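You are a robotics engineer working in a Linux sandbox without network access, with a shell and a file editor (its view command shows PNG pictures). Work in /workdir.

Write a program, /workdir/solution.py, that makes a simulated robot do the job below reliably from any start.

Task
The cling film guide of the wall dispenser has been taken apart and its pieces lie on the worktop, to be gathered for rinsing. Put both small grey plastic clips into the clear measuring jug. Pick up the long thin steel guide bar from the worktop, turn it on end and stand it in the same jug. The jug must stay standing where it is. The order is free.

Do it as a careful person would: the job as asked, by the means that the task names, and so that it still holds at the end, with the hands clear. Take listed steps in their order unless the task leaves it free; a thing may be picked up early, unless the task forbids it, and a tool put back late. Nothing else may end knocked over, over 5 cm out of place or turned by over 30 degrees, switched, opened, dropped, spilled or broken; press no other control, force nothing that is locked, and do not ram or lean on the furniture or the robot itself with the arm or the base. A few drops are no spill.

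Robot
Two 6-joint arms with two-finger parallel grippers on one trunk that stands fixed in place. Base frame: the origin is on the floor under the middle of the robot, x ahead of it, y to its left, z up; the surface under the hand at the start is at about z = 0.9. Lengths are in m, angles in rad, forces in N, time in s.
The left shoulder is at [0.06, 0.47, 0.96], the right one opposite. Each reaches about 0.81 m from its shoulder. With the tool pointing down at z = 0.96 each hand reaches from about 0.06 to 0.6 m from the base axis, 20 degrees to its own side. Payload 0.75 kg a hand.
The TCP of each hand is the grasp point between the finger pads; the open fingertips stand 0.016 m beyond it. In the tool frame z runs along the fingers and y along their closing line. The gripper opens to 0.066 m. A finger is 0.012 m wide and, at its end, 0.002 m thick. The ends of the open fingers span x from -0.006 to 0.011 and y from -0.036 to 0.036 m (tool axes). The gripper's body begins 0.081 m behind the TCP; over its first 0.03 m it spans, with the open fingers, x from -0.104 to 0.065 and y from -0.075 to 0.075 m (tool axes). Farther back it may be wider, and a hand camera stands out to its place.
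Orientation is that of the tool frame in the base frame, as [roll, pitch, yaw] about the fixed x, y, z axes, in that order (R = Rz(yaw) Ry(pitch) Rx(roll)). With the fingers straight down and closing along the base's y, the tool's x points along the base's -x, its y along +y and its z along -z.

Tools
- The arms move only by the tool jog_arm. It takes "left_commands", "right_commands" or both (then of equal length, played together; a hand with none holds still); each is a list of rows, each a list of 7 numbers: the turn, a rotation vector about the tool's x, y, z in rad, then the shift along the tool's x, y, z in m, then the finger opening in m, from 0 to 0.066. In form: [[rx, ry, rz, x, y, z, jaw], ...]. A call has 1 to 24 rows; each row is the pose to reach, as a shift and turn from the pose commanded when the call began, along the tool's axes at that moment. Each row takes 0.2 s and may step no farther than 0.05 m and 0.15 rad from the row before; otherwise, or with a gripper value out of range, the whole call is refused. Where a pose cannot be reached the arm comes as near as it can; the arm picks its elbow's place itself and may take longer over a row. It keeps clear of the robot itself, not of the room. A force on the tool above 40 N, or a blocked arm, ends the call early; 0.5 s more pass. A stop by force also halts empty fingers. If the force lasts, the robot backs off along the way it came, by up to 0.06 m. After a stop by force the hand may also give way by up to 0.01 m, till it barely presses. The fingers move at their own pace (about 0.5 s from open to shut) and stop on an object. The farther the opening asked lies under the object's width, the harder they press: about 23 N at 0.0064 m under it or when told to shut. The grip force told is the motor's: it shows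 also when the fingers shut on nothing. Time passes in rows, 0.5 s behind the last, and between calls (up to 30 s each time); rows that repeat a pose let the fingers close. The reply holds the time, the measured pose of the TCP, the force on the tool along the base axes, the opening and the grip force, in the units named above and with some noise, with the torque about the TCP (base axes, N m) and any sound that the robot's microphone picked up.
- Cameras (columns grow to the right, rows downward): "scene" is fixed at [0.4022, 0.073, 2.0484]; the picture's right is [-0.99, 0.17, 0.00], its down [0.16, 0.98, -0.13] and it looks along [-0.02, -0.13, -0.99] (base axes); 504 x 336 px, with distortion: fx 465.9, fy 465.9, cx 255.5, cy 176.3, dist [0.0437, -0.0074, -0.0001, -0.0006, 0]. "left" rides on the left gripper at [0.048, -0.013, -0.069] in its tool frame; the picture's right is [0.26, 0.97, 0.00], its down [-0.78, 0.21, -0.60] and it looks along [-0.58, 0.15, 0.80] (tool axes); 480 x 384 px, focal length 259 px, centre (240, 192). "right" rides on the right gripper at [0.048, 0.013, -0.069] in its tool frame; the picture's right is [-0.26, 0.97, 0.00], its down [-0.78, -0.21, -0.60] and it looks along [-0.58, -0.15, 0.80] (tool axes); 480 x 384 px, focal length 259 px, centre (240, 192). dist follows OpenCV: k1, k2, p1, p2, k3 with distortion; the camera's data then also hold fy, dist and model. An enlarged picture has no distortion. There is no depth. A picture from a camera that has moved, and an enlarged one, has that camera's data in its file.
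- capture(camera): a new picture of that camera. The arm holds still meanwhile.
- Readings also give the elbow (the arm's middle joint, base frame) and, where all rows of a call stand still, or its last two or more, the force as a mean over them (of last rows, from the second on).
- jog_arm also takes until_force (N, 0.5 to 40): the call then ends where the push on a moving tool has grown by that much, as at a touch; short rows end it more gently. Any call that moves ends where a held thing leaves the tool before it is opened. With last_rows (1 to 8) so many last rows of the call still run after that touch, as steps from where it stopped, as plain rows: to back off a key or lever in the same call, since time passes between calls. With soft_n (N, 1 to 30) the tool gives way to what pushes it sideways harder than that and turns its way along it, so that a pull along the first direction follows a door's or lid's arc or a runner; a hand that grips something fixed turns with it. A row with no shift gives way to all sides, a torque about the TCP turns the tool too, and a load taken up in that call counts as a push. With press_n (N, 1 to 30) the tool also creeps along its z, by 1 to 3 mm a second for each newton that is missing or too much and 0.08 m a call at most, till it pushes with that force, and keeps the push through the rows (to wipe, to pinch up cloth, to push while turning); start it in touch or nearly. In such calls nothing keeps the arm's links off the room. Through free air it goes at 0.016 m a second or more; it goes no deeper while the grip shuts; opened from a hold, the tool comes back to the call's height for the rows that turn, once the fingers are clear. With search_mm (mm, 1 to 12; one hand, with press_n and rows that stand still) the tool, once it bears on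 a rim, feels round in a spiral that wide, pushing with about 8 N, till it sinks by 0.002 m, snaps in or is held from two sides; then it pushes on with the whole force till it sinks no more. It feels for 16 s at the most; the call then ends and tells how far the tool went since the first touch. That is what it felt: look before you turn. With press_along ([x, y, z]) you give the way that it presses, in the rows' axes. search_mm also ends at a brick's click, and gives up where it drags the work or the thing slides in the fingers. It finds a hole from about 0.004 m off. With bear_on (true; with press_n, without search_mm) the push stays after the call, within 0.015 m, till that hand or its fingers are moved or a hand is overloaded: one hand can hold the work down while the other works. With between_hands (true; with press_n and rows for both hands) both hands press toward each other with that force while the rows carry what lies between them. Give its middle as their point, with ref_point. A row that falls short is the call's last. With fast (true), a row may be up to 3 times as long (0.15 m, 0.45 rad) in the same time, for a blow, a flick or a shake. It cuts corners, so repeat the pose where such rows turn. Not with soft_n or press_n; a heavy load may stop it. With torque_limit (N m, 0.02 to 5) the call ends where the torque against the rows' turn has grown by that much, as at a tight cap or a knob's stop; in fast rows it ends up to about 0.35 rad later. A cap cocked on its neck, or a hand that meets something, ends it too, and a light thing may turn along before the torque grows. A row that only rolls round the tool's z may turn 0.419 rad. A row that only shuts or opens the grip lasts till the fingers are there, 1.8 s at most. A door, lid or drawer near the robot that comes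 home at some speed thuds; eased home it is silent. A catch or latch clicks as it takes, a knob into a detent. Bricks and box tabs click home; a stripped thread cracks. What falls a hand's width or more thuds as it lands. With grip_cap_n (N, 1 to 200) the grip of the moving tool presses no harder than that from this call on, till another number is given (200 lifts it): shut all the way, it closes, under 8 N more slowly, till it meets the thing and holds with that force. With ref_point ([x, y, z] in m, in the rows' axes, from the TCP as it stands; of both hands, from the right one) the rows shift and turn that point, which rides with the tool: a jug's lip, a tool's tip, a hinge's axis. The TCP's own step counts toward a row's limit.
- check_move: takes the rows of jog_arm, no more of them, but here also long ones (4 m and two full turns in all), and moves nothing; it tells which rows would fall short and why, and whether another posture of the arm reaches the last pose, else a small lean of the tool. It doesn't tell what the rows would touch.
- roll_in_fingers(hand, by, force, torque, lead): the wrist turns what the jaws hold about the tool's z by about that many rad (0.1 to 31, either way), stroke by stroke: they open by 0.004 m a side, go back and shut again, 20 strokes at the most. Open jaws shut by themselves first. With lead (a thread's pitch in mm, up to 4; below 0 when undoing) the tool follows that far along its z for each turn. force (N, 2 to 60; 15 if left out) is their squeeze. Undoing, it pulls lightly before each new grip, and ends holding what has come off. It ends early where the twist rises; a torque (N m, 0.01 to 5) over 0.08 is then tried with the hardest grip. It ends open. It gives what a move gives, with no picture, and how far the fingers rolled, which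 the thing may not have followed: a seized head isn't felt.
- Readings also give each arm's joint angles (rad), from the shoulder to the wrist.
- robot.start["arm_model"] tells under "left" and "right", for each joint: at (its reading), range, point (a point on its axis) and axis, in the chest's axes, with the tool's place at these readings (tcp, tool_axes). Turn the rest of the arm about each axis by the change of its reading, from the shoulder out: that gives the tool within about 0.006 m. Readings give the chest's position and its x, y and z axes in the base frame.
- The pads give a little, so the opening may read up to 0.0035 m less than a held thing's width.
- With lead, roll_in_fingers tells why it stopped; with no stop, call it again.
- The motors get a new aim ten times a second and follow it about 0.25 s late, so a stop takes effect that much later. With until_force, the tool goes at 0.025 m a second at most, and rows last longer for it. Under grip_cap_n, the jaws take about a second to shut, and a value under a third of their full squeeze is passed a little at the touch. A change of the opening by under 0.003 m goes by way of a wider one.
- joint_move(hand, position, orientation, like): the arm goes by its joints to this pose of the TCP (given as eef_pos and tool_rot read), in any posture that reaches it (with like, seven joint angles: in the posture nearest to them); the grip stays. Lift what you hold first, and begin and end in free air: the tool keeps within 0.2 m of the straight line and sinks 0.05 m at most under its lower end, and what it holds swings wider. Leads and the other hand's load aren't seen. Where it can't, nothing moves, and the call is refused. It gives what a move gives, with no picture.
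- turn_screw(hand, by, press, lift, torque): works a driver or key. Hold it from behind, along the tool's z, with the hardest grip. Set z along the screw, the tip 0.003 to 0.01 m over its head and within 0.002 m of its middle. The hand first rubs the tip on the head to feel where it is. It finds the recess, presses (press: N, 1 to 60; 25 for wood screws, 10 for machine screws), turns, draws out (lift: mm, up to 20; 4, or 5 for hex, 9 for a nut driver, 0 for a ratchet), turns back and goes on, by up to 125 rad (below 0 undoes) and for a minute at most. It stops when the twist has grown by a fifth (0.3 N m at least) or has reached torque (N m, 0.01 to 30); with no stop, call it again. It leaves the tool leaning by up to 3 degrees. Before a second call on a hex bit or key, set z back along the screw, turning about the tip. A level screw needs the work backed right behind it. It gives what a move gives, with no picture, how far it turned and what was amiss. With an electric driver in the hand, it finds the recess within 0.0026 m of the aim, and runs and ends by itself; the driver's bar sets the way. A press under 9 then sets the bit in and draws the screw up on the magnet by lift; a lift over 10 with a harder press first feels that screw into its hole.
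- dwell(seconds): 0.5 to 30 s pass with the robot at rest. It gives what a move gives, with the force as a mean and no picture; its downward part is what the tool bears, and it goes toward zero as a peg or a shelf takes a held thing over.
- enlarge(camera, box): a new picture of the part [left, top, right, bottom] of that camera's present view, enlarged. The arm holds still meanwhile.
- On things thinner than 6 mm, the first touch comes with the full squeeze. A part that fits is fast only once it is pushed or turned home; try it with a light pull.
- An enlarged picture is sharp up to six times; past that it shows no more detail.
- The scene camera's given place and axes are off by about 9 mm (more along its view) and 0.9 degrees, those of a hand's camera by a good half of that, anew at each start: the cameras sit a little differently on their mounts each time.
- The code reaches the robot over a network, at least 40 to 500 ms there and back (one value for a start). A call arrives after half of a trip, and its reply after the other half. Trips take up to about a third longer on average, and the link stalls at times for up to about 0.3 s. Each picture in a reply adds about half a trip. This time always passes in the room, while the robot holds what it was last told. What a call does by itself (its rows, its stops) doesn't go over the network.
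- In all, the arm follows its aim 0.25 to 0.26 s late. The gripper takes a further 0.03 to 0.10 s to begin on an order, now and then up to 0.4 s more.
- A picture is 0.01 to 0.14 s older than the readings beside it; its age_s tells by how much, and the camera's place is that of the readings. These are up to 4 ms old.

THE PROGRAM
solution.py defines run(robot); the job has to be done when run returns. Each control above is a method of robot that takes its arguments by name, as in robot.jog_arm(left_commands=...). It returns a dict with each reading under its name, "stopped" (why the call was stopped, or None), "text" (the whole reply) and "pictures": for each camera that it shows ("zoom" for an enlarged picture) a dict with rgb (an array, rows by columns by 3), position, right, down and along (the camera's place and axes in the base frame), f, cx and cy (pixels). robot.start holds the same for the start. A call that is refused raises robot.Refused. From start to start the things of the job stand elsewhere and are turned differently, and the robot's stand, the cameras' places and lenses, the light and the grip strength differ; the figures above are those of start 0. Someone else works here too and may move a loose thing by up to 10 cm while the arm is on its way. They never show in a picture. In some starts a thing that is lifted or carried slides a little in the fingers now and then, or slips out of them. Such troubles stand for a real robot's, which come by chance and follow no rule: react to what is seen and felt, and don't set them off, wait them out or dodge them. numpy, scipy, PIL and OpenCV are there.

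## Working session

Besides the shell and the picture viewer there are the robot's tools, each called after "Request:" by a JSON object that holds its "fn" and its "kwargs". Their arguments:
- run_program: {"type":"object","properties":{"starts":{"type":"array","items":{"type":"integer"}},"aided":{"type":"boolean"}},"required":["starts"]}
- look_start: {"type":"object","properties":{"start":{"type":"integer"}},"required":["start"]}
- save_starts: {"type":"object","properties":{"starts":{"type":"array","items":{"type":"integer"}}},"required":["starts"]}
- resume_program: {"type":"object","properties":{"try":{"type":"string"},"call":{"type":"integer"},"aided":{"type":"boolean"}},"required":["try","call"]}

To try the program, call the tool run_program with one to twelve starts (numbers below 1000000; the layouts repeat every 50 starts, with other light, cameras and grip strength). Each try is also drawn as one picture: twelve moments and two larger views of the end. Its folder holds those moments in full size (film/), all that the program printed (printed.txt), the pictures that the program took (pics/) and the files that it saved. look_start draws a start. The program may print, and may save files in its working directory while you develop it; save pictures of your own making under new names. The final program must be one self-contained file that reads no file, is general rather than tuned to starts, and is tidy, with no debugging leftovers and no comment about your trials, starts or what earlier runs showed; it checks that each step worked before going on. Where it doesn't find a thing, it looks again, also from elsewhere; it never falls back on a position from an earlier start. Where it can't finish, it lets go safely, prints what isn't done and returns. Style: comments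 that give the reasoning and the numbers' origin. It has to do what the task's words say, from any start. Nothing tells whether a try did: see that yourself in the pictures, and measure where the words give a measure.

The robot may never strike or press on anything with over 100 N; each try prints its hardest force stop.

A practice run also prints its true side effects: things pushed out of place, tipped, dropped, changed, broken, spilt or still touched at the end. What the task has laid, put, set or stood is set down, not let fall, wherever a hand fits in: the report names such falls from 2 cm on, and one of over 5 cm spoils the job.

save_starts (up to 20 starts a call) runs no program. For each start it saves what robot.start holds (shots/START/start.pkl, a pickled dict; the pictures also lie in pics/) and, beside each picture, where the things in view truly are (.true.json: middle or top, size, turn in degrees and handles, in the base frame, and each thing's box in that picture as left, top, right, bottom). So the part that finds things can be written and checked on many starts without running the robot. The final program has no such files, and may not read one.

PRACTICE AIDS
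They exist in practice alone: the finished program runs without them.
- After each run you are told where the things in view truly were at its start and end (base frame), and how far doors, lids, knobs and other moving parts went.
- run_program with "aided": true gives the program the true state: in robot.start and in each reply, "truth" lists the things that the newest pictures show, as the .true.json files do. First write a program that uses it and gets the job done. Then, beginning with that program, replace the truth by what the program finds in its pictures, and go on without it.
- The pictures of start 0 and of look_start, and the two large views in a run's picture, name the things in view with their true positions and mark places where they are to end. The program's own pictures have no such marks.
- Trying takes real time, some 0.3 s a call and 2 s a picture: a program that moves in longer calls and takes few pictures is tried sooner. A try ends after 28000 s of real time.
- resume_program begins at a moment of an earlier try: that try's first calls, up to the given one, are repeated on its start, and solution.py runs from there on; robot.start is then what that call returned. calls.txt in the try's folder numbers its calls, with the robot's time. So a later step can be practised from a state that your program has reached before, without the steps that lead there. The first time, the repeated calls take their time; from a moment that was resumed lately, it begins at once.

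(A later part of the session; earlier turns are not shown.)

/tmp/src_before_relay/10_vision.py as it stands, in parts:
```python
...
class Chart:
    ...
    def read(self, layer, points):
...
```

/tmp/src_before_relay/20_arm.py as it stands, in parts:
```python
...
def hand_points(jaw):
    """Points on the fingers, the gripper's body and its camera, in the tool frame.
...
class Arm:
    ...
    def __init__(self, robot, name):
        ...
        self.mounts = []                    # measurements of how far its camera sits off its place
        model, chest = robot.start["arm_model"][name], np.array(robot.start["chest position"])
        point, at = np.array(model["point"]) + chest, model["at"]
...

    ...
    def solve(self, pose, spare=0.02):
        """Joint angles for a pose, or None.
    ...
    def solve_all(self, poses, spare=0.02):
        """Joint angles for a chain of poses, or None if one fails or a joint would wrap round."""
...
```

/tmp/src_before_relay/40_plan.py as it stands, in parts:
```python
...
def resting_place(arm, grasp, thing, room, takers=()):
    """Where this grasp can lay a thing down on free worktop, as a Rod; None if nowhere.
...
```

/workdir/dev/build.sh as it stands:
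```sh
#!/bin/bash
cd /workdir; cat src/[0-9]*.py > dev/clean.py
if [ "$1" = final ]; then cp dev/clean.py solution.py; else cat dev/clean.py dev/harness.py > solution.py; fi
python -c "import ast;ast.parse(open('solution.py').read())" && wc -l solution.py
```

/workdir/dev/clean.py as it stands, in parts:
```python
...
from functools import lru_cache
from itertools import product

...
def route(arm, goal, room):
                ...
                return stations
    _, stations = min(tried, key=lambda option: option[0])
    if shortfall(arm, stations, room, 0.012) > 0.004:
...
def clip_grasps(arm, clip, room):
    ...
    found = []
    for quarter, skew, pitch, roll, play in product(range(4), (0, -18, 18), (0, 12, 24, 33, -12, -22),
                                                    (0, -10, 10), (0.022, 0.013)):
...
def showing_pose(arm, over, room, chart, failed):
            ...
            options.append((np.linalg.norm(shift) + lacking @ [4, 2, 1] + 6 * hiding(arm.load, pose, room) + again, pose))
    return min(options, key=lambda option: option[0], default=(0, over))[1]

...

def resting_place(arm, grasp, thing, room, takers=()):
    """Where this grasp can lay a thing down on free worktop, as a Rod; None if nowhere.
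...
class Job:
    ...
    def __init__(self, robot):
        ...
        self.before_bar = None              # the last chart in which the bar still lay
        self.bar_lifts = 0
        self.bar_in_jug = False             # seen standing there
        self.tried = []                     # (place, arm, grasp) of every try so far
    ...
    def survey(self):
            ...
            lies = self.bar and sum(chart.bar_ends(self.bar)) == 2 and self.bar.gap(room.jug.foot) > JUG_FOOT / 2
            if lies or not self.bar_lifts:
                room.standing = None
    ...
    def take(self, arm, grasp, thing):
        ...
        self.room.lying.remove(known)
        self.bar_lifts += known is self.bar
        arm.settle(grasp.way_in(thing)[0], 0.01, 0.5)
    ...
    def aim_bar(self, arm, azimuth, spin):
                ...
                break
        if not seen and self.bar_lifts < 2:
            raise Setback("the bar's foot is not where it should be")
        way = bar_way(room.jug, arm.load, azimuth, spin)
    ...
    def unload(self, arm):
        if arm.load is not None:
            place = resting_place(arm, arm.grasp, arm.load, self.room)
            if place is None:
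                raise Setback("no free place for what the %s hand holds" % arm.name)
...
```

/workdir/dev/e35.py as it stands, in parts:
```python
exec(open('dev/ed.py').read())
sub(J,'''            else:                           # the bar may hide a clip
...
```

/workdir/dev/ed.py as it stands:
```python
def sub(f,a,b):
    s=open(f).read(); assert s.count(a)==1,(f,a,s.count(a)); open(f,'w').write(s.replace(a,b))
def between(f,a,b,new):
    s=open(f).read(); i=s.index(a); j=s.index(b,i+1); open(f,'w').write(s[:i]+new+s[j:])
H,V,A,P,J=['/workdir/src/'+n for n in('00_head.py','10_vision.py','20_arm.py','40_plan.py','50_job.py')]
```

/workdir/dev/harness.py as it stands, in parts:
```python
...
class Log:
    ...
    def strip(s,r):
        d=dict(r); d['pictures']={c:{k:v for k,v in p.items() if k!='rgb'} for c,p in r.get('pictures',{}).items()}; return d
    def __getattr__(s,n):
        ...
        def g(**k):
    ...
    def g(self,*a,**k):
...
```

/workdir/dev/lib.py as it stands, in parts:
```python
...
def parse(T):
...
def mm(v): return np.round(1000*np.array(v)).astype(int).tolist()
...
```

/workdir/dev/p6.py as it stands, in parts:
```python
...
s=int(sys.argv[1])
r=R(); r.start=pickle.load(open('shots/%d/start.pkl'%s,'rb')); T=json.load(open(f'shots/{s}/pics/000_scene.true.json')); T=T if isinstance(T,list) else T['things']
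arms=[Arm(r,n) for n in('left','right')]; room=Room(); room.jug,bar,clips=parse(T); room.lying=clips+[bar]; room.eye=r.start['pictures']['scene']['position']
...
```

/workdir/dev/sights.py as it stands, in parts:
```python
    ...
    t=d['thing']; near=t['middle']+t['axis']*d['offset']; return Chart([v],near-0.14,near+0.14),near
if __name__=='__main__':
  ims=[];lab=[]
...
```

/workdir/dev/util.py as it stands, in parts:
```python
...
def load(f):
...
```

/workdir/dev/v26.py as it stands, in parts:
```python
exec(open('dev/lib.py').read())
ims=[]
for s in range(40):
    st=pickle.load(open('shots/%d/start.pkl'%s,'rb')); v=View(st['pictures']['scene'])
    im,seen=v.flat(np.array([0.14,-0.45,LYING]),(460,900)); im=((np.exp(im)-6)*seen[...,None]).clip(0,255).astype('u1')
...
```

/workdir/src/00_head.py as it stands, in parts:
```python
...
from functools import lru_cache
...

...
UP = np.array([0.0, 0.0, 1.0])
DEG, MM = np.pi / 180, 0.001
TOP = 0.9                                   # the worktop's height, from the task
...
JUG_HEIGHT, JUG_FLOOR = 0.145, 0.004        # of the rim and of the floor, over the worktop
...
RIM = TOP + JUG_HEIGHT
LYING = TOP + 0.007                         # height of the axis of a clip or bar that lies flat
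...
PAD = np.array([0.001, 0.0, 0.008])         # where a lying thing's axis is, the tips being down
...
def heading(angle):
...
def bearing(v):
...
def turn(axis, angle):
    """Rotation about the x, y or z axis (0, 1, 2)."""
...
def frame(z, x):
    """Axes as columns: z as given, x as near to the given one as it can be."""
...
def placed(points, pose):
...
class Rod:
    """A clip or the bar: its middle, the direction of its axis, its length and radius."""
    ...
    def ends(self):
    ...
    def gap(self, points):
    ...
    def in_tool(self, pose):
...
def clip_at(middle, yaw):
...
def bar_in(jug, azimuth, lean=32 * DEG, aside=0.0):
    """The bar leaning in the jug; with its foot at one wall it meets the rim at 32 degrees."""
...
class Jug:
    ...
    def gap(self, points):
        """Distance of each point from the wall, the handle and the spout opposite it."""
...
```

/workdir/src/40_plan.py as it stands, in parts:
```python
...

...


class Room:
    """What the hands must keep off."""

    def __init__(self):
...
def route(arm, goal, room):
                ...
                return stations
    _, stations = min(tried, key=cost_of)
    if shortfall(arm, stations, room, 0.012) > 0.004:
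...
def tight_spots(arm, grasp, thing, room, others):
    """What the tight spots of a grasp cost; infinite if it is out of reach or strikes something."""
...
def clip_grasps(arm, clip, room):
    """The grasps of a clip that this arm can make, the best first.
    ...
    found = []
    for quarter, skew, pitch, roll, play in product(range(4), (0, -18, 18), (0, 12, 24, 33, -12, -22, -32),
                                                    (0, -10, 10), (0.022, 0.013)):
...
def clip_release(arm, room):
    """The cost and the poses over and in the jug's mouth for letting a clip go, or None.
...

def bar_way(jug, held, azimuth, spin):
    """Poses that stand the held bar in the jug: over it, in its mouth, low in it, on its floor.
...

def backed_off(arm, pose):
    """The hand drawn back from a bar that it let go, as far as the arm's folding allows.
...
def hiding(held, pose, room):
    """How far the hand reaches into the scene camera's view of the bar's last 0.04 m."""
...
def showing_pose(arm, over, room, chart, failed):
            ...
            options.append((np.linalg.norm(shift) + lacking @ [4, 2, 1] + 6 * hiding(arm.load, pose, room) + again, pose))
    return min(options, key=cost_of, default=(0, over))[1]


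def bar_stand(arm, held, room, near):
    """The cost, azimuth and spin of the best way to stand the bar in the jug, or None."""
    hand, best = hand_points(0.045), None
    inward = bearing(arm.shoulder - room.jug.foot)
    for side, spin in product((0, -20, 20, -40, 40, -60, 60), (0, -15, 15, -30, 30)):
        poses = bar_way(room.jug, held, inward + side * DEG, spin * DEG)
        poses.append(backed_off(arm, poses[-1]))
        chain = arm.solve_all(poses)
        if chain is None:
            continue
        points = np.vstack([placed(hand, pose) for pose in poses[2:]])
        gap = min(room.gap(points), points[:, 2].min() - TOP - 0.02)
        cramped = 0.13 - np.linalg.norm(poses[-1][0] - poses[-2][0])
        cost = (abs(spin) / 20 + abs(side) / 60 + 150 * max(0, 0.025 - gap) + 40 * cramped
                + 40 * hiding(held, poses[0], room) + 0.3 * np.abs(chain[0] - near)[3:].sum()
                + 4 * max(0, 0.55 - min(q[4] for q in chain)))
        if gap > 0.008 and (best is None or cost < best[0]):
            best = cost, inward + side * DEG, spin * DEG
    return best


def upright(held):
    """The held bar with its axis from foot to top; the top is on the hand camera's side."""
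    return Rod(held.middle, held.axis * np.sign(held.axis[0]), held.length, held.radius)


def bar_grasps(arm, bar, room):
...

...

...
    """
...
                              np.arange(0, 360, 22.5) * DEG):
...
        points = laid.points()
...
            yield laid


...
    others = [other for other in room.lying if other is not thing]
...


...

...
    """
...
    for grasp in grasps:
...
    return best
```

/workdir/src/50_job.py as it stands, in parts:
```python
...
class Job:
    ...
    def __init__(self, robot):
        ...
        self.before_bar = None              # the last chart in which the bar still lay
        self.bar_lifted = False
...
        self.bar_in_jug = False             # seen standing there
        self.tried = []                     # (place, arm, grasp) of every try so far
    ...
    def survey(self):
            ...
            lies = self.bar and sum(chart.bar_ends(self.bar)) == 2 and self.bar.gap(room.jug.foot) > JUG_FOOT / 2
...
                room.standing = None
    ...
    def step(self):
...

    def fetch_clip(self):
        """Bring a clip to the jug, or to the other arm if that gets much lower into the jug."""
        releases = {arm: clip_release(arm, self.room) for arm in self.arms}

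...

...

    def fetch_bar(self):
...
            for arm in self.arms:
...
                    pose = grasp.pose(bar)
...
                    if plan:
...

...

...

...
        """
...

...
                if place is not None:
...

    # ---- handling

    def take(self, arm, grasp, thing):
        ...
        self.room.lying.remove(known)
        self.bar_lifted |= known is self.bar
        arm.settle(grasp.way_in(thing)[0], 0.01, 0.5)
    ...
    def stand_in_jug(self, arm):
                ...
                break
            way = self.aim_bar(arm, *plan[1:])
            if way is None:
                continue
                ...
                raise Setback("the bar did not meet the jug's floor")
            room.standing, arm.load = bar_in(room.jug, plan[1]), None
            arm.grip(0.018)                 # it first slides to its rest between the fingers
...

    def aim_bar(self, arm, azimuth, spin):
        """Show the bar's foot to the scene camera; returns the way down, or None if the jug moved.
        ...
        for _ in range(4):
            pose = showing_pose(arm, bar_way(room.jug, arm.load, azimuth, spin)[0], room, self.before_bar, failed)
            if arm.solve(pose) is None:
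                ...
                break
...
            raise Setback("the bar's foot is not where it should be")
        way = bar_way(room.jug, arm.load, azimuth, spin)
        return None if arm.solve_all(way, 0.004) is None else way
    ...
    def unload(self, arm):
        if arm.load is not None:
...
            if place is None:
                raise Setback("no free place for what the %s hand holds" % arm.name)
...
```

```bash
cd /workdir && cp -r src /tmp/src_before_relay && cat > dev/e36.py <<'EOF'
exec(open('dev/ed.py').read())
sub(H,"from itertools import product","from itertools import islice, product")
s=open(P).read(); i=s.index("def resting_place(")
open(P,'w').write(s[:i]+'''def free_places(thing, room, near):
    """The ways to lay a thing on free worktop, as Rods, those nearest to a point first.

    They keep 0.015 m farther from the edge than things have lain, and leave room for fingers.
    """
    places = product(room.front + np.arange(0.03, 0.22, 0.02), np.arange(-0.3, 0.31, 0.02), [LYING])
    for place, yaw in product(sorted(places, key=lambda place: np.linalg.norm(place - near)),
                              np.arange(0, 360, 22.5) * DEG):
        laid = Rod(place, heading(yaw), thing.length, thing.radius)
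        points = laid.points()
        if points[:, 0].min() > room.front + 0.015 and room.gap(points) > 0.05 and all(
                other is thing or other.gap(points).min() > 0.035 for other in room.lying):
            yield laid


def reachable(arm, grasp, thing, room, places):
    """Those of the places where this grasp can lay the thing down with room to spare."""
    others = [other for other in room.lying if other is not thing]
    return (laid for laid in places if tight_spots(arm, grasp, laid, room, others) < 1)


def relay(arm, grasps, thing, room, toward, onward):
    """The cost, grasp and place for laying a thing down as far toward a point as the arm gets.

    `onward` tells what it costs to go on from a place.  The thing keeps its lie in the fingers,
    so a far place needs a tool that leans from the start: the best grasp of each kind is tried.
    """
    places, kinds, best = list(free_places(thing, room, toward)), {}, (np.inf, None, None)
    for grasp in grasps:
        kinds.setdefault((round(grasp.yaw / (90 * DEG)), grasp.pitch), grasp)
    for grasp in kinds.values():
        if grasp.cost < best[0]:
            for laid in islice(reachable(arm, grasp, thing, room, places), 0, 12, 2):
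                best = min(best, (grasp.cost + onward(laid), grasp, laid), key=cost_of)
    return best
''')
sub(P,'''class Room:
    """What the hands must keep off."""
''','''def cost_of(option):
    return option[0]


class Room:
    """What the hands must keep off."""
''')
sub(P,"min(tried, key=lambda option: option[0])","min(tried, key=cost_of)")
sub(P,"min(options, key=lambda option: option[0], default=(0, over))","min(options, key=cost_of, default=(0, over))")
sub(P,"(0, 12, 24, 33, -12, -22),","(0, 12, 24, 33, -12, -22, -32),")
between(J,"    def fetch_clip(self):","    # ---- handling",'''    def fetch_clip(self):
        """Bring a clip to the jug, or to the other arm if that gets much lower into the jug."""
        releases = {arm: clip_release(arm, self.room) for arm in self.arms}

        def ways(clip):
            return [(grasp.cost + releases[arm][0], arm, grasp)
                    for arm in self.arms if releases[arm] for grasp in clip_grasps(arm, clip, self.room)]

        return self.fetch(self.wanted_clips(), clip_grasps, ways, self.put_in_jug, 4)

    def fetch_bar(self):
        """Stand the bar in the jug; if no grasp does that well, first lay it where one does."""
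        def ways(bar):
            for arm in self.arms:
                for grasp in bar_grasps(arm, bar, self.room)[:12]:
                    pose = grasp.pose(bar)
                    plan = bar_stand(arm, upright(bar.in_tool(pose)), self.room, arm.solve(pose))
                    if plan:
                        yield grasp.cost + plan[0], arm, grasp

        return self.fetch([self.bar], bar_grasps, ways, self.stand_in_jug, 9)

    def fetch(self, things, grasps_of, ways, finish, detour):
        """Take one of the things and `finish` with it, or lay it down nearer to the jug's arm.

        `ways` lists the cost, arm and grasp of each way straight to the jug; `detour` is the cost
        of handling a thing twice.  Returns False if there is no way at all.
        """
        def onward(laid):
            return min(map(cost_of, ways(laid)), default=np.inf)

        room, best = self.room, (np.inf, None)
        for thing in things:
            for cost, arm, grasp in ways(thing):
                best = min(best, (cost + self.reluctance(thing, arm, grasp), thing, arm, grasp, None), key=cost_of)
        toward = min((arm.shoulder for arm in self.arms), key=lambda place: np.linalg.norm(place - room.jug.foot))
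        for thing, arm in product(things, self.arms):
            if best[0] > detour + 1:        # else a detour can hardly pay, and seeking one takes long
                cost, grasp, place = relay(arm, grasps_of(arm, thing, room), thing, room, toward, onward)
                if place is not None:
                    cost += detour + self.reluctance(thing, arm, grasp)
                    best = min(best, (cost, thing, arm, grasp, place), key=cost_of)
        if best[0] == np.inf:
            return False
        _, thing, arm, grasp, place = best
        self.take(arm, grasp, thing)
        if place is None:
            finish(arm)
        else:
            self.lay_down(arm, place)
        return True

''')
sub(J,'''            place = resting_place(arm, arm.grasp, arm.load, self.room)
''','''            places = free_places(arm.load, self.room, UP * TOP)     # those between the arms first
            place = next(reachable(arm, arm.grasp, arm.load, self.room, places), None)
''')
sub(J,"        self.bar_lifts = 0\n","        self.bar_lifted = False\n        self.foot_missed = False            # the held bar's foot has once not been found\n")
sub(J,"if lies or not self.bar_lifts:","if lies or not self.bar_lifted:")
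sub(J,"self.bar_lifts += known is self.bar","self.bar_lifted |= known is self.bar")
sub(J,'''        if not seen and self.bar_lifts < 2:
''','''        if not seen and not self.foot_missed:
            self.foot_missed = True
''')
EOF
python dev/e36.py && grep -n "bar_lifts\|resting_place" -r src dev/harness.py dev/faults.py
cat > dev/p7.py <<'EOF'
# whole-job plan feasibility on true layouts, optionally pushed away from the robot
exec(open('dev/lib.py').read())
class R: pass
def truth(s):
    T=json.load(open(f'shots/{s}/pics/000_scene.true.json')); T=T if isinstance(T,list) else T['things']
    jug,bar,clips=parse(T)
    for o in T:
        if 'sprung' in o['name'] and all(np.linalg.norm(c.middle-o['centre'])>0.015 for c in clips): clips.append(clip_at([*o['centre'][:2],LYING],np.radians(o.get('yaw') or 0)))
    return jug,bar,clips
def plan(s,dx=0.0,rng=None):
    r=R(); r.start=pickle.load(open('shots/%d/start.pkl'%s,'rb')); job=Job(r); room=job.room
    room.jug,job.bar,job.clips=truth(s); room.eye=r.start['pictures']['scene']['position']
    if dx is None: dx=max(0,min(0.69-room.jug.foot[0],0.46-job.bar.middle[0]))
    room.jug.foot[0]+=dx
    for t in job.clips+[job.bar]: t.middle[0]+=dx
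    job.take_stock(); out=[]; cur={}
    def take(arm,grasp,thing):
        job.tried.append((thing.middle,arm,grasp)); cur['t']=thing; out.append('%s%s p%d c%.1f'%('B' if thing is job.bar else 'c',arm.name[0],round(grasp.pitch/DEG),grasp.cost))
    def lay(arm,place):
        out[-1]+=' LAY%s'%mm(place.middle)[:2]
        if cur['t'] is job.bar: job.bar=place
        else: job.clips[job.clips.index(cur['t'])]=place
    def put(arm):
        job.clips.remove(cur['t']); job.in_jug+=1; job.dropped_in+=1; x=clip_release(arm,room); out[-1]+=' h%d'%mm((x[2][0]+x[2][1]@PAD)[2]-RIM)
    def stand(arm): job.bar=None; room.standing=bar_in(room.jug,bearing(arm.shoulder-room.jug.foot))
    job.take,job.lay_down,job.put_in_jug,job.stand_in_jug,job.search=take,lay,put,stand,lambda f:None
    t0=time.time(); j=mm(room.jug.foot)[:2]
    for _ in range(8):
        if not job.step(): break
        job.take_stock()
    print(s,'dx %.2f'%dx,j,' | '.join(out),'%.0fs'%(time.time()-t0),'' if not job.clips and job.bar is None else '<<<<< LEFT %s %s'%([mm(c.middle)[:2] for c in job.clips],job.bar and mm(job.bar.ends())),flush=True)
if __name__=='__main__':
    for s in eval(sys.argv[1]): plan(s,eval(sys.argv[2]))
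EOF
python dev/p7.py "[39,0,7,10,35]" 0.0
```

```text
dev/faults.py:19:    if fault('B') and JOB.bar_lifts<2: return None
39 dx 0.00 [676, -158] cr p-22 c1.5 h15 | cl p24 c1.5 LAY[518, 20] | cr p33 c5.2 h15 | Br p25 c0.1 31s 
0 dx 0.00 [596, -76] cr p0 c0.1 h10 | cl p0 c1.1 LAY[319, -20] | cr p0 c0.0 h10 | Br p25 c0.1 25s 
7 dx 0.00 [542, -89] cr p0 c0.1 h0 | cl p-12 c0.4 LAY[304, -40] | cr p0 c0.0 h0 | Br p25 c5.2 20s 
10 dx 0.00 [570, -118] cr p-22 c2.4 h0 | cr p33 c5.7 h0 | Br p25 c0.1 23s 
35 dx 0.00 [455, -58] cr p0 c0.1 h-10 | cl p-32 c2.8 h10 | Bl p25 c0.1 5s 
```

```bash
cd /workdir && (python dev/p7.py "range(0,20)" None > /tmp/a.txt 2>&1 & python dev/p7.py "range(20,39)" None > /tmp/b.txt 2>&1; wait; cat /tmp/a.txt /tmp/b.txt)
```

```text
Still running in the background as job /tmp/bash_jobs.1000/ec1da896908a (pid 5972).
```

```bash
cat /tmp/a.txt /tmp/b.txt
```

```text
0 dx 0.06 [653, -76] cr p0 c0.2 h20 | cl p-22 c2.4 LAY[376, -80] | cr p0 c0.0 h20 | Br p15 c0.8 17s 
1 dx 0.01 [496, -166] cr p0 c0.1 h-15 | cr p12 c0.4 h-15 | Br p25 c0.1 7s 
2 dx 0.09 [681, 38] cl p0 c0.1 h25 | cl p12 c4.2 h25 75s <<<<< LEFT [] [[482, -272, 907], [438, 92, 907]]
3 dx 0.06 [599, 117] cl p12 c0.5 h5 | cr p0 c0.1 LAY[342, -40] | cl p12 c0.4 h5 | Bl p15 c4.2 21s 
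4 dx 0.09 [624, 55] cl p0 c0.0 h15 | cl p0 c0.1 h15 | Br p25 c0.1 LAY[347, 120] | Bl p25 c0.1 15s 
5 dx 0.04 [545, -190] cr p0 c0.1 h-10 | cr p0 c0.1 h-10 | Br p32 c0.6 7s 
6 dx 0.05 [618, -9] cr p0 c0.1 h20 | cr p0 c0.1 h20 | Br p15 c0.9 4s 
7 dx 0.04 [582, -89] cr p0 c0.1 h5 | cl p0 c0.1 LAY[344, 40] | cr p12 c0.4 h5 | Br p25 c5.2 23s 
8 dx 0.14 [690, -160] cr p0 c0.1 h20 | cr p12 c0.4 h20 | Br p25 c0.1 3s 
9 dx 0.12 [635, -57] cr p0 c0.1 h20 | cl p-32 c5.3 LAY[518, 0] | cr p-32 c2.8 h20 | Br p15 c0.8 23s 
10 dx 0.09 [656, -118] cr p-22 c2.4 h15 | cl p-32 c2.7 LAY[512, 20] | cr p33 c3.8 h15 | Br p25 c0.1 17s 
11 dx 0.10 [608, -45] cr p0 c0.2 h15 | cr p12 c1.4 h15 | Br p25 c0.1 3s 
12 dx 0.10 [605, 26] cl p0 c0.1 h15 | cr p12 c0.5 h25 | Br p15 c1.4 15s 
13 dx 0.04 [578, 47] cl p0 c0.1 h15 | cr p0 c0.1 h20 | Br p15 c0.8 5s 
14 dx 0.13 [690, -51] cr p0 c0.1 h50 | cr p12 c0.4 h50 275s <<<<< LEFT [] [[458, -296, 907], [439, 70, 907]]
15 dx 0.07 [615, -106] cr p0 c0.1 h10 | cr p12 c0.4 h10 | Br p15 c1.8 5s 
16 dx 0.11 [653, -71] cr p0 c1.9 h20 | Br p15 c0.8 3s 
17 dx 0.11 [676, 171] cl p0 c0.0 h15 | cl p-32 c3.8 h15 | Bl p25 c0.1 3s 
18 dx 0.10 [615, -19] cr p12 c0.4 h20 | cr p-22 c1.5 h20 | Br p15 c0.8 4s 
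20 dx 0.05 [564, 26] cl p12 c0.9 h10 | cl p0 c1.1 h10 | Br p25 c2.7 5s 
21 dx 0.05 [642, 0] cr p0 c0.0 h25 | cl p12 c0.4 h25 142s <<<<< LEFT [] [[511, -178, 907], [409, 174, 907]]
22 dx 0.05 [610, 70] cl p0 c0.2 h15 | cr p-12 c0.4 LAY[388, -20] | cl p-12 c0.7 h15 | Bl p25 c2.3 19s 
23 dx 0.09 [588, 107] cl p0 c0.1 h5 | cl p24 c1.4 h5 | Bl p25 c4.1 4s 
24 dx 0.09 [623, -72] cr p0 c0.0 h15 | cr p-22 c2.5 h15 | Br p25 c0.7 3s 
25 dx 0.05 [594, 21] cl p0 c0.3 h15 | cl p12 c0.4 h15 | Bl p25 c2.4 4s 
26 dx 0.02 [603, -63] cr p0 c0.1 h15 | cr p12 c0.4 h15 | Br p25 c0.1 5s 
27 dx 0.10 [633, -123] cr p0 c0.1 h10 | cr p0 c1.2 h10 | Br p25 c0.1 4s 
28 dx 0.09 [623, 28] cl p0 c0.1 h20 | cr p0 c0.1 h25 | Bl p25 c0.1 5s 
29 dx 0.10 [577, -13] cr p0 c0.7 h15 | cl p0 c0.3 h20 | Br p25 c1.1 3s 
30 dx 0.09 [681, 52] cl p12 c0.5 h25 | cl p12 c2.7 h25 285s <<<<< LEFT [] [[416, -210, 907], [504, 146, 907]]
31 dx 0.06 [633, 44] cl p0 c0.1 h20 | cl p24 c1.5 h20 | Bl p25 c0.1 3s 
32 dx 0.10 [589, 101] cl p0 c0.1 h5 | cr p-12 c0.4 LAY[386, -20] | cl p-12 c0.7 h5 | Bl p25 c2.1 11s 
33 dx 0.08 [601, 50] cl p12 c0.4 h15 | cr p-12 c0.5 LAY[367, 0] | cr p12 c0.4 LAY[367, 0] | cl p12 c0.4 h15 | Bl p25 c2.8 61s 
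34 dx 0.10 [646, -55] cr p0 c0.0 h20 | cr p12 c0.4 h20 | Bl p25 c0.1 LAY[398, -80] | Br p15 c0.8 16s 
35 dx 0.10 [555, -58] cr p12 c0.4 h5 | cl p-32 c2.8 h20 | Bl p15 c0.8 12s 
```

```bash
cd /workdir && kill -- -$(cat /tmp/bash_jobs.1000/ec1da896908a/pid); cat > dev/p8.py <<'EOF'
src=open('dev/p7.py').read().split("if __name__")[0]; exec(src)
D=[];C=[];B=[]
for s in range(40):
    jug,bar,clips=truth(s); sh=np.array([[0.06,0.47,TOP],[0.06,-0.47,TOP]])
    D.append(mm(np.linalg.norm(sh-jug.foot,axis=1).min()))
    k=np.linalg.norm(sh-jug.foot,axis=1).argmin()
    C.append(max(mm(np.linalg.norm(sh-c.middle,axis=1).min()) for c in clips)); B.append(mm(np.linalg.norm(sh-bar.middle,axis=1).min()))
print('jug',sorted(D)); print('clip',sorted(C)); print('bar',sorted(B))
EOF
python dev/p8.py; sed -i 's/places), 0, 12, 2)/places), 0, 60, 1)/' src/40_plan.py; python dev/p7.py "[39]" 0.0; sed -i 's/places), 0, 60, 1)/places), 0, 24, 3)/' src/40_plan.py; python dev/p7.py "[39]" 0.0
```

```text
jug [525, 528, 548, 570, 570, 571, 579, 582, 583, 587, 591, 605, 612, 614, 615, 616, 619, 620, 621, 624, 626, 629, 634, 635, 638, 638, 641, 644, 649, 651, 660, 661, 665, 670, 679, 683, 684, 690, 693, 713]
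clip [391, 404, 425, 431, 435, 437, 447, 457, 458, 467, 467, 472, 475, 475, 475, 476, 481, 482, 488, 489, 489, 492, 492, 503, 505, 506, 507, 508, 510, 515, 515, 516, 516, 518, 522, 535, 539, 557, 570, 619]
bar [383, 420, 424, 440, 453, 459, 484, 484, 489, 494, 499, 507, 507, 508, 510, 512, 515, 516, 516, 519, 524, 524, 524, 535, 538, 540, 544, 547, 549, 554, 558, 564, 567, 574, 578, 578, 586, 587, 589, 601]
39 dx 0.00 [676, -158] cr p-22 c1.5 h15 | cl p24 c1.5 LAY[518, 20] | cr p33 c5.2 h15 | Br p25 c0.1 113s 
39 dx 0.00 [676, -158] cr p-22 c1.5 h15 | cl p24 c1.5 LAY[518, 20] | cr p33 c5.2 h15 | Br p25 c0.1 25s 
```

```bash
cd /workdir && cat > dev/e37.py <<'EOF'
exec(open('dev/ed.py').read())
sub(P,"other.gap(points).min() > 0.035","other.gap(points).min() > 0.028")
between(P,"def bar_way(","def backed_off(",'''def bar_way(jug, held, azimuth, spin, slant):
    """Poses that stand the held bar in the jug: over it, in its mouth, low in it, on its floor.

    `held` is the bar in the tool frame, its axis from foot to top.  The bar ends leaning toward
    `azimuth`, with the hand turned round it by `spin` from its lower side.  Left alone it comes
    to rest at 32 degrees, its foot at the far wall.  It is brought to 18, with the foot 0.016 m
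    past the middle, which keeps 0.018 m from both the wall and the rim.  Higher up it leans by
    `slant` more, which shortens the reach to a far jug.
    """
    side, in_tool, poses = heading(azimuth), frame(held.axis, np.array([0.0, 0.0, -1.0])), []
    for out, height, more in ((0.0, JUG_HEIGHT + 0.055, slant), (0.0, JUG_HEIGHT - 0.03, slant),
                              (-0.016, 0.045, 0.0), (-0.016, JUG_FLOOR + 0.003, 0.0)):
        lean = 18 * DEG + more
        axes = frame(side * np.sin(lean) + UP * np.cos(lean), side) @ turn(2, spin) @ in_tool.T
        poses.append((jug.foot + side * out + UP * height - axes @ held.ends()[0], axes))
    return poses


''')
between(P,"def bar_stand(","def upright(",'''def bar_stand(arm, held, room, near):
    """The cost and the stance (azimuth, spin, slant) of the best way to stand the bar, or None."""
    hand, best = hand_points(0.045), None
    inward = bearing(arm.shoulder - room.jug.foot)
    for slant, side, spin in product((0, 6, 12), (0, -20, 20, -40, 40, -60, 60), (0, -15, 15, -30, 30)):
        cost = slant / 3 + abs(side) / 60 + abs(spin) / 20
        if best is not None and cost > best[0]:
            continue
        stance = inward + side * DEG, spin * DEG, slant * DEG
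        poses = bar_way(room.jug, held, *stance)
        poses.append(backed_off(arm, poses[-1]))
        chain = arm.solve_all(poses)
        if chain is None:
            continue
        points = np.vstack([placed(hand, pose) for pose in poses[2:]])
        gap = min(room.gap(points), points[:, 2].min() - TOP - 0.02)
        cramped = 0.13 - np.linalg.norm(poses[-1][0] - poses[-2][0])
        cost += (150 * max(0, 0.025 - gap) + 40 * cramped + 40 * hiding(held, poses[0], room)
                 + 0.3 * np.abs(chain[0] - near)[3:].sum() + 4 * max(0, 0.55 - min(q[4] for q in chain)))
        if gap > 0.008 and (best is None or cost < best[0]):
            best = cost, stance
    return best


''')
sub(J,"            way = self.aim_bar(arm, *plan[1:])\n","            _, stance = plan\n            way = self.aim_bar(arm, stance)\n")
sub(J,"bar_in(room.jug, plan[1]), None","bar_in(room.jug, stance[0]), None")
sub(J,"def aim_bar(self, arm, azimuth, spin):","def aim_bar(self, arm, stance):")
sub(J,"bar_way(room.jug, arm.load, azimuth, spin)[0]","bar_way(room.jug, arm.load, *stance)[0]")
sub(J,"way = bar_way(room.jug, arm.load, azimuth, spin)","way = bar_way(room.jug, arm.load, *stance)")
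sub('dev/faults.py',"JOB.bar_lifts<2","not JOB.foot_missed")
sub('dev/p7.py',"def stand(arm): job.bar=None;","def stand(arm): g=job.tried[-1][2]; p=g.pose(job.bar); x=bar_stand(arm,upright(job.bar.in_tool(p)),room,arm.solve(p)); out[-1]+=' st%.1f slant%d'%(x[0],round(x[1][2]/DEG)); job.bar=None;")
EOF
python dev/e37.py; (timeout 280 python dev/p7.py "[2,14]" None > /tmp/a.txt 2>&1 & timeout 280 python dev/p7.py "[21,30,39,0,6]" None > /tmp/b.txt 2>&1; wait; cat /tmp/a.txt /tmp/b.txt)
```

```text
2 dx 0.09 [681, 38] cl p0 c0.1 h25 | cl p12 c4.2 h25 | Bl p25 c1.7 st4.8 slant6 63s 
21 dx 0.05 [642, 0] cr p0 c0.0 h25 | cl p12 c0.4 h25 | Bl p15 c0.7 st3.4 slant6 168s 
```

```bash
cd /workdir && cat > dev/e38.py <<'EOF'
exec(open('dev/ed.py').read())
sub(J,'''        releases = {arm: clip_release(arm, self.room) for arm in self.arms}

        def ways(clip):
            return [(grasp.cost + releases[arm][0], arm, grasp)
                    for arm in self.arms if releases[arm] for grasp in clip_grasps(arm, clip, self.room)]

        return self.fetch(self.wanted_clips(), clip_grasps, ways, self.put_in_jug, 4)
''','''        def ways(clip):
            for arm, cost in releases.items():
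                for grasp in clip_grasps(arm, clip, self.room):
                    yield grasp.cost + cost - min(releases.values()), arm, grasp

        plans = {arm: clip_release(arm, self.room) for arm in self.arms}
        releases = {arm: cost_of(plan) for arm, plan in plans.items() if plan}
        return bool(releases) and self.fetch(self.wanted_clips(), clip_grasps, ways, self.put_in_jug, 4)
''')
sub(J,'''            if best[0] > detour + 1:        # else a detour can hardly pay, and seeking one takes long
                cost, grasp, place = relay(arm, grasps_of(arm, thing, room), thing, room, toward, onward)
                if place is not None:
                    cost += detour + self.reluctance(thing, arm, grasp)
                    best = min(best, (cost, thing, arm, grasp, place), key=cost_of)
''','''            # Seeking a place takes long, so only grasps that may still pay are given one.
            grasps = [grasp for grasp in grasps_of(arm, thing, room) if grasp.cost + detour + 0.5 < best[0]]
            cost, grasp, place = relay(arm, grasps, thing, room, toward, onward)
            if place is not None:
                cost += detour + self.reluctance(thing, arm, grasp)
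                best = min(best, (cost, thing, arm, grasp, place), key=cost_of)
''')
sub(P,'''    places, kinds, best = list(free_places(thing, room, toward)), {}, (np.inf, None, None)
''','''    places = list(free_places(thing, room, toward)) if grasps else []
    kinds, best = {}, (np.inf, None, None)
''')
EOF
python dev/e38.py; (timeout 500 python dev/p7.py "[2,14,7,10,33,34,4]" None > /tmp/a.txt 2>&1 & timeout 500 python dev/p7.py "[21,30,39,0,6,9,36,37,38]" None > /tmp/b.txt 2>&1; wait; cat /tmp/a.txt /tmp/b.txt)
```

```text
2 dx 0.09 [681, 38] cl p0 c0.1 h25 | cl p12 c4.2 h25 | Bl p25 c1.7 st4.8 slant6 4s 
14 dx 0.13 [690, -51] cr p0 c0.1 h50 | cr p12 c0.4 h50 | Br p15 c0.8 st3.3 slant6 4s 
7 dx 0.04 [582, -89] cr p0 c0.1 h5 | cl p0 c0.1 LAY[344, 40] | cr p12 c0.4 h5 | Bl p32 c0.6 st5.5 slant12 27s 
10 dx 0.09 [656, -118] cr p-22 c2.4 h15 | cl p-22 c1.4 LAY[492, 20] | cr p33 c5.3 h15 | Br p25 c0.1 st1.2 slant0 20s 
33 dx 0.08 [601, 50] cl p12 c0.4 h15 | cr p-12 c0.5 LAY[367, -20] | cl p12 c0.4 h15 | Bl p25 c2.8 st1.1 slant0 31s 
34 dx 0.10 [646, -55] cr p0 c0.0 h20 | cr p12 c0.4 h20 | Br p32 c0.6 st3.2 slant6 6s 
4 dx 0.09 [624, 55] cl p0 c0.0 h15 | cl p0 c0.1 h15 | Br p15 c0.7 st4.5 slant6 6s 
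21 dx 0.05 [642, 0] cr p0 c0.0 h25 | cl p12 c0.4 h25 | Bl p15 c0.7 st3.4 slant6 6s 
30 dx 0.09 [681, 52] cl p12 c0.5 h25 | cl p12 c2.7 h25 | Bl p25 c0.8 st4.4 slant6 4s 
39 dx 0.01 [688, -158] cr p-22 c1.5 h15 | cl p-32 c5.3 LAY[530, 0] | cr p33 c2.8 h15 | Br p25 c0.1 st1.1 slant0 18s 
0 dx 0.06 [653, -76] cr p0 c0.2 h20 | cl p-22 c2.4 LAY[376, -60] | cr p0 c0.0 h20 | Br p15 c0.8 st1.2 slant0 8s 
6 dx 0.05 [618, -9] cr p0 c0.1 h20 | cr p0 c0.1 h20 | Br p15 c0.9 st1.1 slant0 6s 
9 dx 0.12 [635, -57] cr p0 c0.1 h20 | cl p12 c1.4 LAY[418, -20] | cr p12 c0.4 h20 | Br p15 c0.8 st1.3 slant0 10s 
36 dx 0.10 [690, -170] cr p-12 c0.5 h15 | cr p33 c6.2 h15 | Br p25 c0.1 st1.2 slant0 13s 
37 dx 0.09 [551, -102] cr p0 c0.1 h0 | cr p24 c1.5 h0 | Bl p25 c2.9 st4.5 slant6 6s 
38 dx 0.10 [628, -130] cr p0 c0.1 h10 | cr p-22 c3.0 h10 | Br p25 c0.1 st1.1 slant0 6s 
```

```bash
cd /workdir && sed -i 's|cost = slant / 3 + abs(side)|cost = slant / 2 + abs(side)|' src/40_plan.py && grep -n "slant" src/*.py | cut -c1-150 && dev/build.sh && cat dev/n2.sh
```

```text
src/10_vision.py:173:        # aslant and goes into its mouth; one that is partly hidden fits worse.
src/40_plan.py:173:def bar_way(jug, held, azimuth, spin, slant):
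src/40_plan.py:180:    `slant` more, which shortens the reach to a far jug.
src/40_plan.py:183:    for out, height, more in ((0.0, JUG_HEIGHT + 0.055, slant), (0.0, JUG_HEIGHT - 0.03, slant),
src/40_plan.py:223:    """The cost and the stance (azimuth, spin, slant) of the best way to stand the bar, or None."""
src/40_plan.py:226:    for slant, side, spin in product((0, 6, 12), (0, -20, 20, -40, 40, -60, 60), (0, -15, 15, -30, 30)):
src/40_plan.py:227:        cost = slant / 2 + abs(side) / 60 + abs(spin) / 20
src/40_plan.py:230:        stance = inward + side * DEG, spin * DEG, slant * DEG
1623 solution.py
#!/bin/bash
for d in runs/$1_start*; do echo "== $d $(grep SURVEY $d/notes.txt | tail -1 | cut -c12-40) $(grep -o 'shift \[[^]]*\] in .' $d/notes.txt | tail -1) takes $(grep -c TAKE $d/notes.txt)"; cut -c1-130 $d/notes.txt | grep "AT FLOOR\|foot seen off None\|STOP\|MOVED\|LAY\|SEARCH\|reach\|Trace\|lost"; done
```

Request:
{"fn": "run_program", "kwargs": {"starts": [39,89,57,50], "aided": true}}

```text
start 39: the program ran to its end; ended at 308 s after 181 calls; force stops 0; side effects: none; picture: runs/018_start39/film.png
truly, at the start (base frame, m): measuring jug middle [0.687, -0.15, 0.972], turned 38.0 degrees; film clip middle [0.519, -0.052, 0.907], turned -110.0 degrees; guide bar middle [0.448, -0.131, 0.907], turned 87.0 degrees; film clip's sprung half middle [0.457, 0.145, 0.908], turned to -6.0 degrees (shut -6.0, open 28.0)
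truly, at the end (base frame, m): film clip middle [0.65, -0.134, 0.912], turned -162.0 degrees; measuring jug middle [0.686, -0.15, 0.972], turned 37.0 degrees; guide bar middle [0.617, -0.166, 1.058], turned 2.0 degrees
truly, parts that move: film clip's sprung half turns from -6 (shut) to 28 (open) degrees: -6 at the start, -6 to -6 on the way, -6 at the end; film clip's sprung half turns from -6 (shut) to 28 (open) degrees: -6 at the start, -6 to -6 on the way, -6 at the end; film clip's sprung half turns from -6 (shut) to 28 (open) degrees: -6 at the start, -6 to -6 on the way, -6 at the end; top right kitchen unit drawer slides from 0 (shut) to 575 (open) mm: 0 at the start, 0 to 0 on the way, 0 at the end; second right kitchen unit drawer slides from 0 (shut) to 575 (open) mm: 0 at the start, 0 to 0 on the way, 0 at the end; film clip's sprung half turns from -6 (shut) to 28 (open) degrees: -6.1 at the start, -6.1 to -6.1 on the way, -6.1 at the end; film clip's sprung half turns from -6 (shut) to 28 (open) degrees: -6.1 at the start, -6.1 to -6.1 on the way, -6.1 at the end; film clip's sprung half turns from -6 (shut) to 28 (open) degrees: -6.1 at the start, -6.1 to -6.1 on the way, -6.1 at the end
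done: both clips and the bar are in the jug

start 89: the program ran to its end; ended at 267 s after 222 calls; force stops 0; side effects: none; picture: runs/018_start89/film.png
truly, at the start (base frame, m): measuring jug middle [0.687, -0.15, 0.972], turned 38.0 degrees; film clip middle [0.519, -0.052, 0.907], turned -110.0 degrees; guide bar middle [0.448, -0.131, 0.907], turned 87.0 degrees; film clip's sprung half middle [0.457, 0.145, 0.908], turned to -6.0 degrees (shut -6.0, open 28.0)
truly, at the end (base frame, m): film clip middle [0.688, -0.139, 0.912], turned 67.0 degrees; measuring jug middle [0.685, -0.15, 0.972], turned 38.0 degrees; film clip middle [0.653, -0.137, 0.911], turned -24.0 degrees; guide bar middle [0.616, -0.167, 1.058], turned 2.0 degrees
truly, parts that move: film clip's sprung half turns from -6 (shut) to 28 (open) degrees: -6 at the start, -6 to -6 on the way, -6 at the end; film clip's sprung half turns from -6 (shut) to 28 (open) degrees: -6 at the start, -6 to -6 on the way, -6 at the end; film clip's sprung half turns from -6 (shut) to 28 (open) degrees: -6 at the start, -6 to -6 on the way, -6 at the end; top right kitchen unit drawer slides from 0 (shut) to 575 (open) mm: 0 at the start, 0 to 0 on the way, 0 at the end; second right kitchen unit drawer slides from 0 (shut) to 575 (open) mm: 0 at the start, 0 to 0 on the way, 0 at the end; film clip's sprung half turns from -6 (shut) to 28 (open) degrees: -6 at the start, -6 to -6 on the way, -6 at the end; film clip's sprung half turns from -6 (shut) to 28 (open) degrees: -6 at the start, -6 to -6 on the way, -6 at the end; film clip's sprung half turns from -6 (shut) to 28 (open) degrees: -6.1 at the start, -6.1 to -6.1 on the way, -6.1 at the end
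setback: the right hand does not find the thing where it lay
done: both clips and the bar are in the jug

start 57: the program ran to its end; ended at 397 s after 251 calls; force stops 0; side effects: none; picture: runs/018_start57/film.png
truly, at the start (base frame, m): film clip middle [0.309, 0.192, 0.907], turned -17.0 degrees; measuring jug middle [0.536, -0.077, 0.972], turned 116.0 degrees; film clip middle [0.278, -0.151, 0.907], turned -151.0 degrees; guide bar middle [0.42, -0.004, 0.907], turned 90.0 degrees; lid middle [0.59, 0.45, 0.959], turned -84.0 degrees; food box middle [0.59, 0.45, 0.93], turned -84.0 degrees; film clip's sprung half middle [0.307, 0.183, 0.908], turned to -6.0 degrees (shut -6.0, open 28.0); cherry tomato middle [0.594, -0.341, 0.922], turned -10.0 degrees; cherry tomato middle [0.61, -0.368, 0.922], turned -90.0 degrees; cereal bowl middle [0.61, -0.35, 0.934], turned -90.0 degrees; tomato middle [0.63, -0.56, 0.931], turned -90.0 degrees; film clip's sprung half middle [0.274, -0.143, 0.908], turned to -6.0 degrees (shut -6.0, open 28.0); side plate middle [0.62, -0.57, 0.91], turned -70.0 degrees; bread roll middle [0.59, 0.27, 0.923]; cherry tomato middle [0.626, -0.341, 0.922], turned -50.0 degrees
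truly, at the end (base frame, m): film clip middle [0.568, -0.095, 0.912], turned -67.0 degrees; measuring jug middle [0.536, -0.077, 0.972], turned 116.0 degrees; guide bar middle [0.504, -0.049, 1.058], turned 134.0 degrees; lid middle [0.59, 0.45, 0.959], turned -84.0 degrees; cherry tomato middle [0.594, -0.341, 0.922], turned -10.0 degrees; cherry tomato middle [0.61, -0.368, 0.922], turned -90.0 degrees; cereal bowl middle [0.61, -0.35, 0.934], turned -90.0 degrees; tomato middle [0.63, -0.56, 0.931], turned -90.0 degrees; side plate middle [0.62, -0.57, 0.91], turned -70.0 degrees; cherry tomato middle [0.626, -0.341, 0.922], turned -50.0 degrees; bread roll middle [0.59, 0.27, 0.923]
truly, parts that move: film clip's sprung half turns from -6 (shut) to 28 (open) degrees: -6 at the start, -6 to -6 on the way, -6 at the end; film clip's sprung half turns from -6 (shut) to 28 (open) degrees: -6 at the start, -6 to -6 on the way, -6 at the end; top right kitchen unit drawer slides from 0 (shut) to 575 (open) mm: 0 at the start, 0 to 0 on the way, 0 at the end; top left kitchen unit drawer slides from 0 (shut) to 575 (open) mm: 0 at the start, 0 to 0 on the way, 0 at the end; film clip's sprung half turns from -6 (shut) to 28 (open) degrees: -6 at the start, -6 to -6 on the way, -6 at the end; second right kitchen unit drawer slides from 0 (shut) to 575 (open) mm: 0 at the start, 0 to 0 on the way, 0 at the end; film clip's sprung half turns from -6 (shut) to 28 (open) degrees: -6 at the start, -6 to -6 on the way, -6 at the end; film clip's sprung half turns from -6 (shut) to 28 (open) degrees: -6.1 at the start, -6.1 to -6.1 on the way, -6.1 at the end
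setback: the right hand does not find the thing where it lay
setback: the left hand does not find the thing where it lay
setback: the right hand does not find the thing where it lay
setback: the right hand does not find the thing where it lay
setback: the hand and the scene camera disagree about a clip's place
done: both clips and the bar are in the jug

start 50: the program ran to its end; ended at 244 s after 188 calls; force stops 0; side effects: none; picture: runs/018_start50/film.png
truly, at the start (base frame, m): film clip middle [0.494, 0.096, 0.907], turned -101.0 degrees; measuring jug middle [0.598, -0.062, 0.972], turned 81.0 degrees; film clip middle [0.292, -0.159, 0.907], turned -48.0 degrees; guide bar middle [0.403, -0.115, 0.907], turned -83.0 degrees; lid middle [0.64, 0.45, 0.959], turned -84.0 degrees; film clip's sprung half middle [0.285, -0.166, 0.908], turned to -6.0 degrees (shut -6.0, open 28.0); food box middle [0.64, 0.45, 0.93], turned -84.0 degrees; cherry tomato middle [0.644, -0.341, 0.922], turned -10.0 degrees; cherry tomato middle [0.66, -0.368, 0.922], turned -90.0 degrees; cereal bowl middle [0.66, -0.35, 0.934], turned -90.0 degrees
truly, at the end (base frame, m): film clip middle [0.607, -0.04, 0.91], turned 163.0 degrees; measuring jug middle [0.598, -0.062, 0.972], turned 81.0 degrees; guide bar middle [0.542, -0.094, 1.058], turned -164.0 degrees; lid middle [0.64, 0.45, 0.959], turned -84.0 degrees; food box middle [0.64, 0.45, 0.93], turned -84.0 degrees; cherry tomato middle [0.644, -0.341, 0.922], turned -10.0 degrees; cherry tomato middle [0.66, -0.368, 0.922], turned -90.0 degrees; cereal bowl middle [0.66, -0.35, 0.934], turned -90.0 degrees
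truly, parts that move: film clip's sprung half turns from -6 (shut) to 28 (open) degrees: -6 at the start, -6 to -6 on the way, -6 at the end; film clip's sprung half turns from -6 (shut) to 28 (open) degrees: -6 at the start, -6 to -6 on the way, -6 at the end; film clip's sprung half turns from -6 (shut) to 28 (open) degrees: -6 at the start, -6 to -6 on the way, -6 at the end; top right kitchen unit drawer slides from 0 (shut) to 575 (open) mm: 0 at the start, 0 to 0 on the way, 0 at the end; second right kitchen unit drawer slides from 0 (shut) to 575 (open) mm: 0 at the start, 0 to 0 on the way, 0 at the end; film clip's sprung half turns from -6 (shut) to 28 (open) degrees: -6.1 at the start, -6.1 to -6.1 on the way, -6.1 at the end; film clip's sprung half turns from -6 (shut) to 28 (open) degrees: -6.1 at the start, -6.1 to -6.1 on the way, -6.1 at the end; film clip's sprung half turns from -6 (shut) to 28 (open) degrees: -6.1 at the start, -6.1 to -6.1 on the way, -6.1 at the end
done: both clips and the bar are in the jug
```

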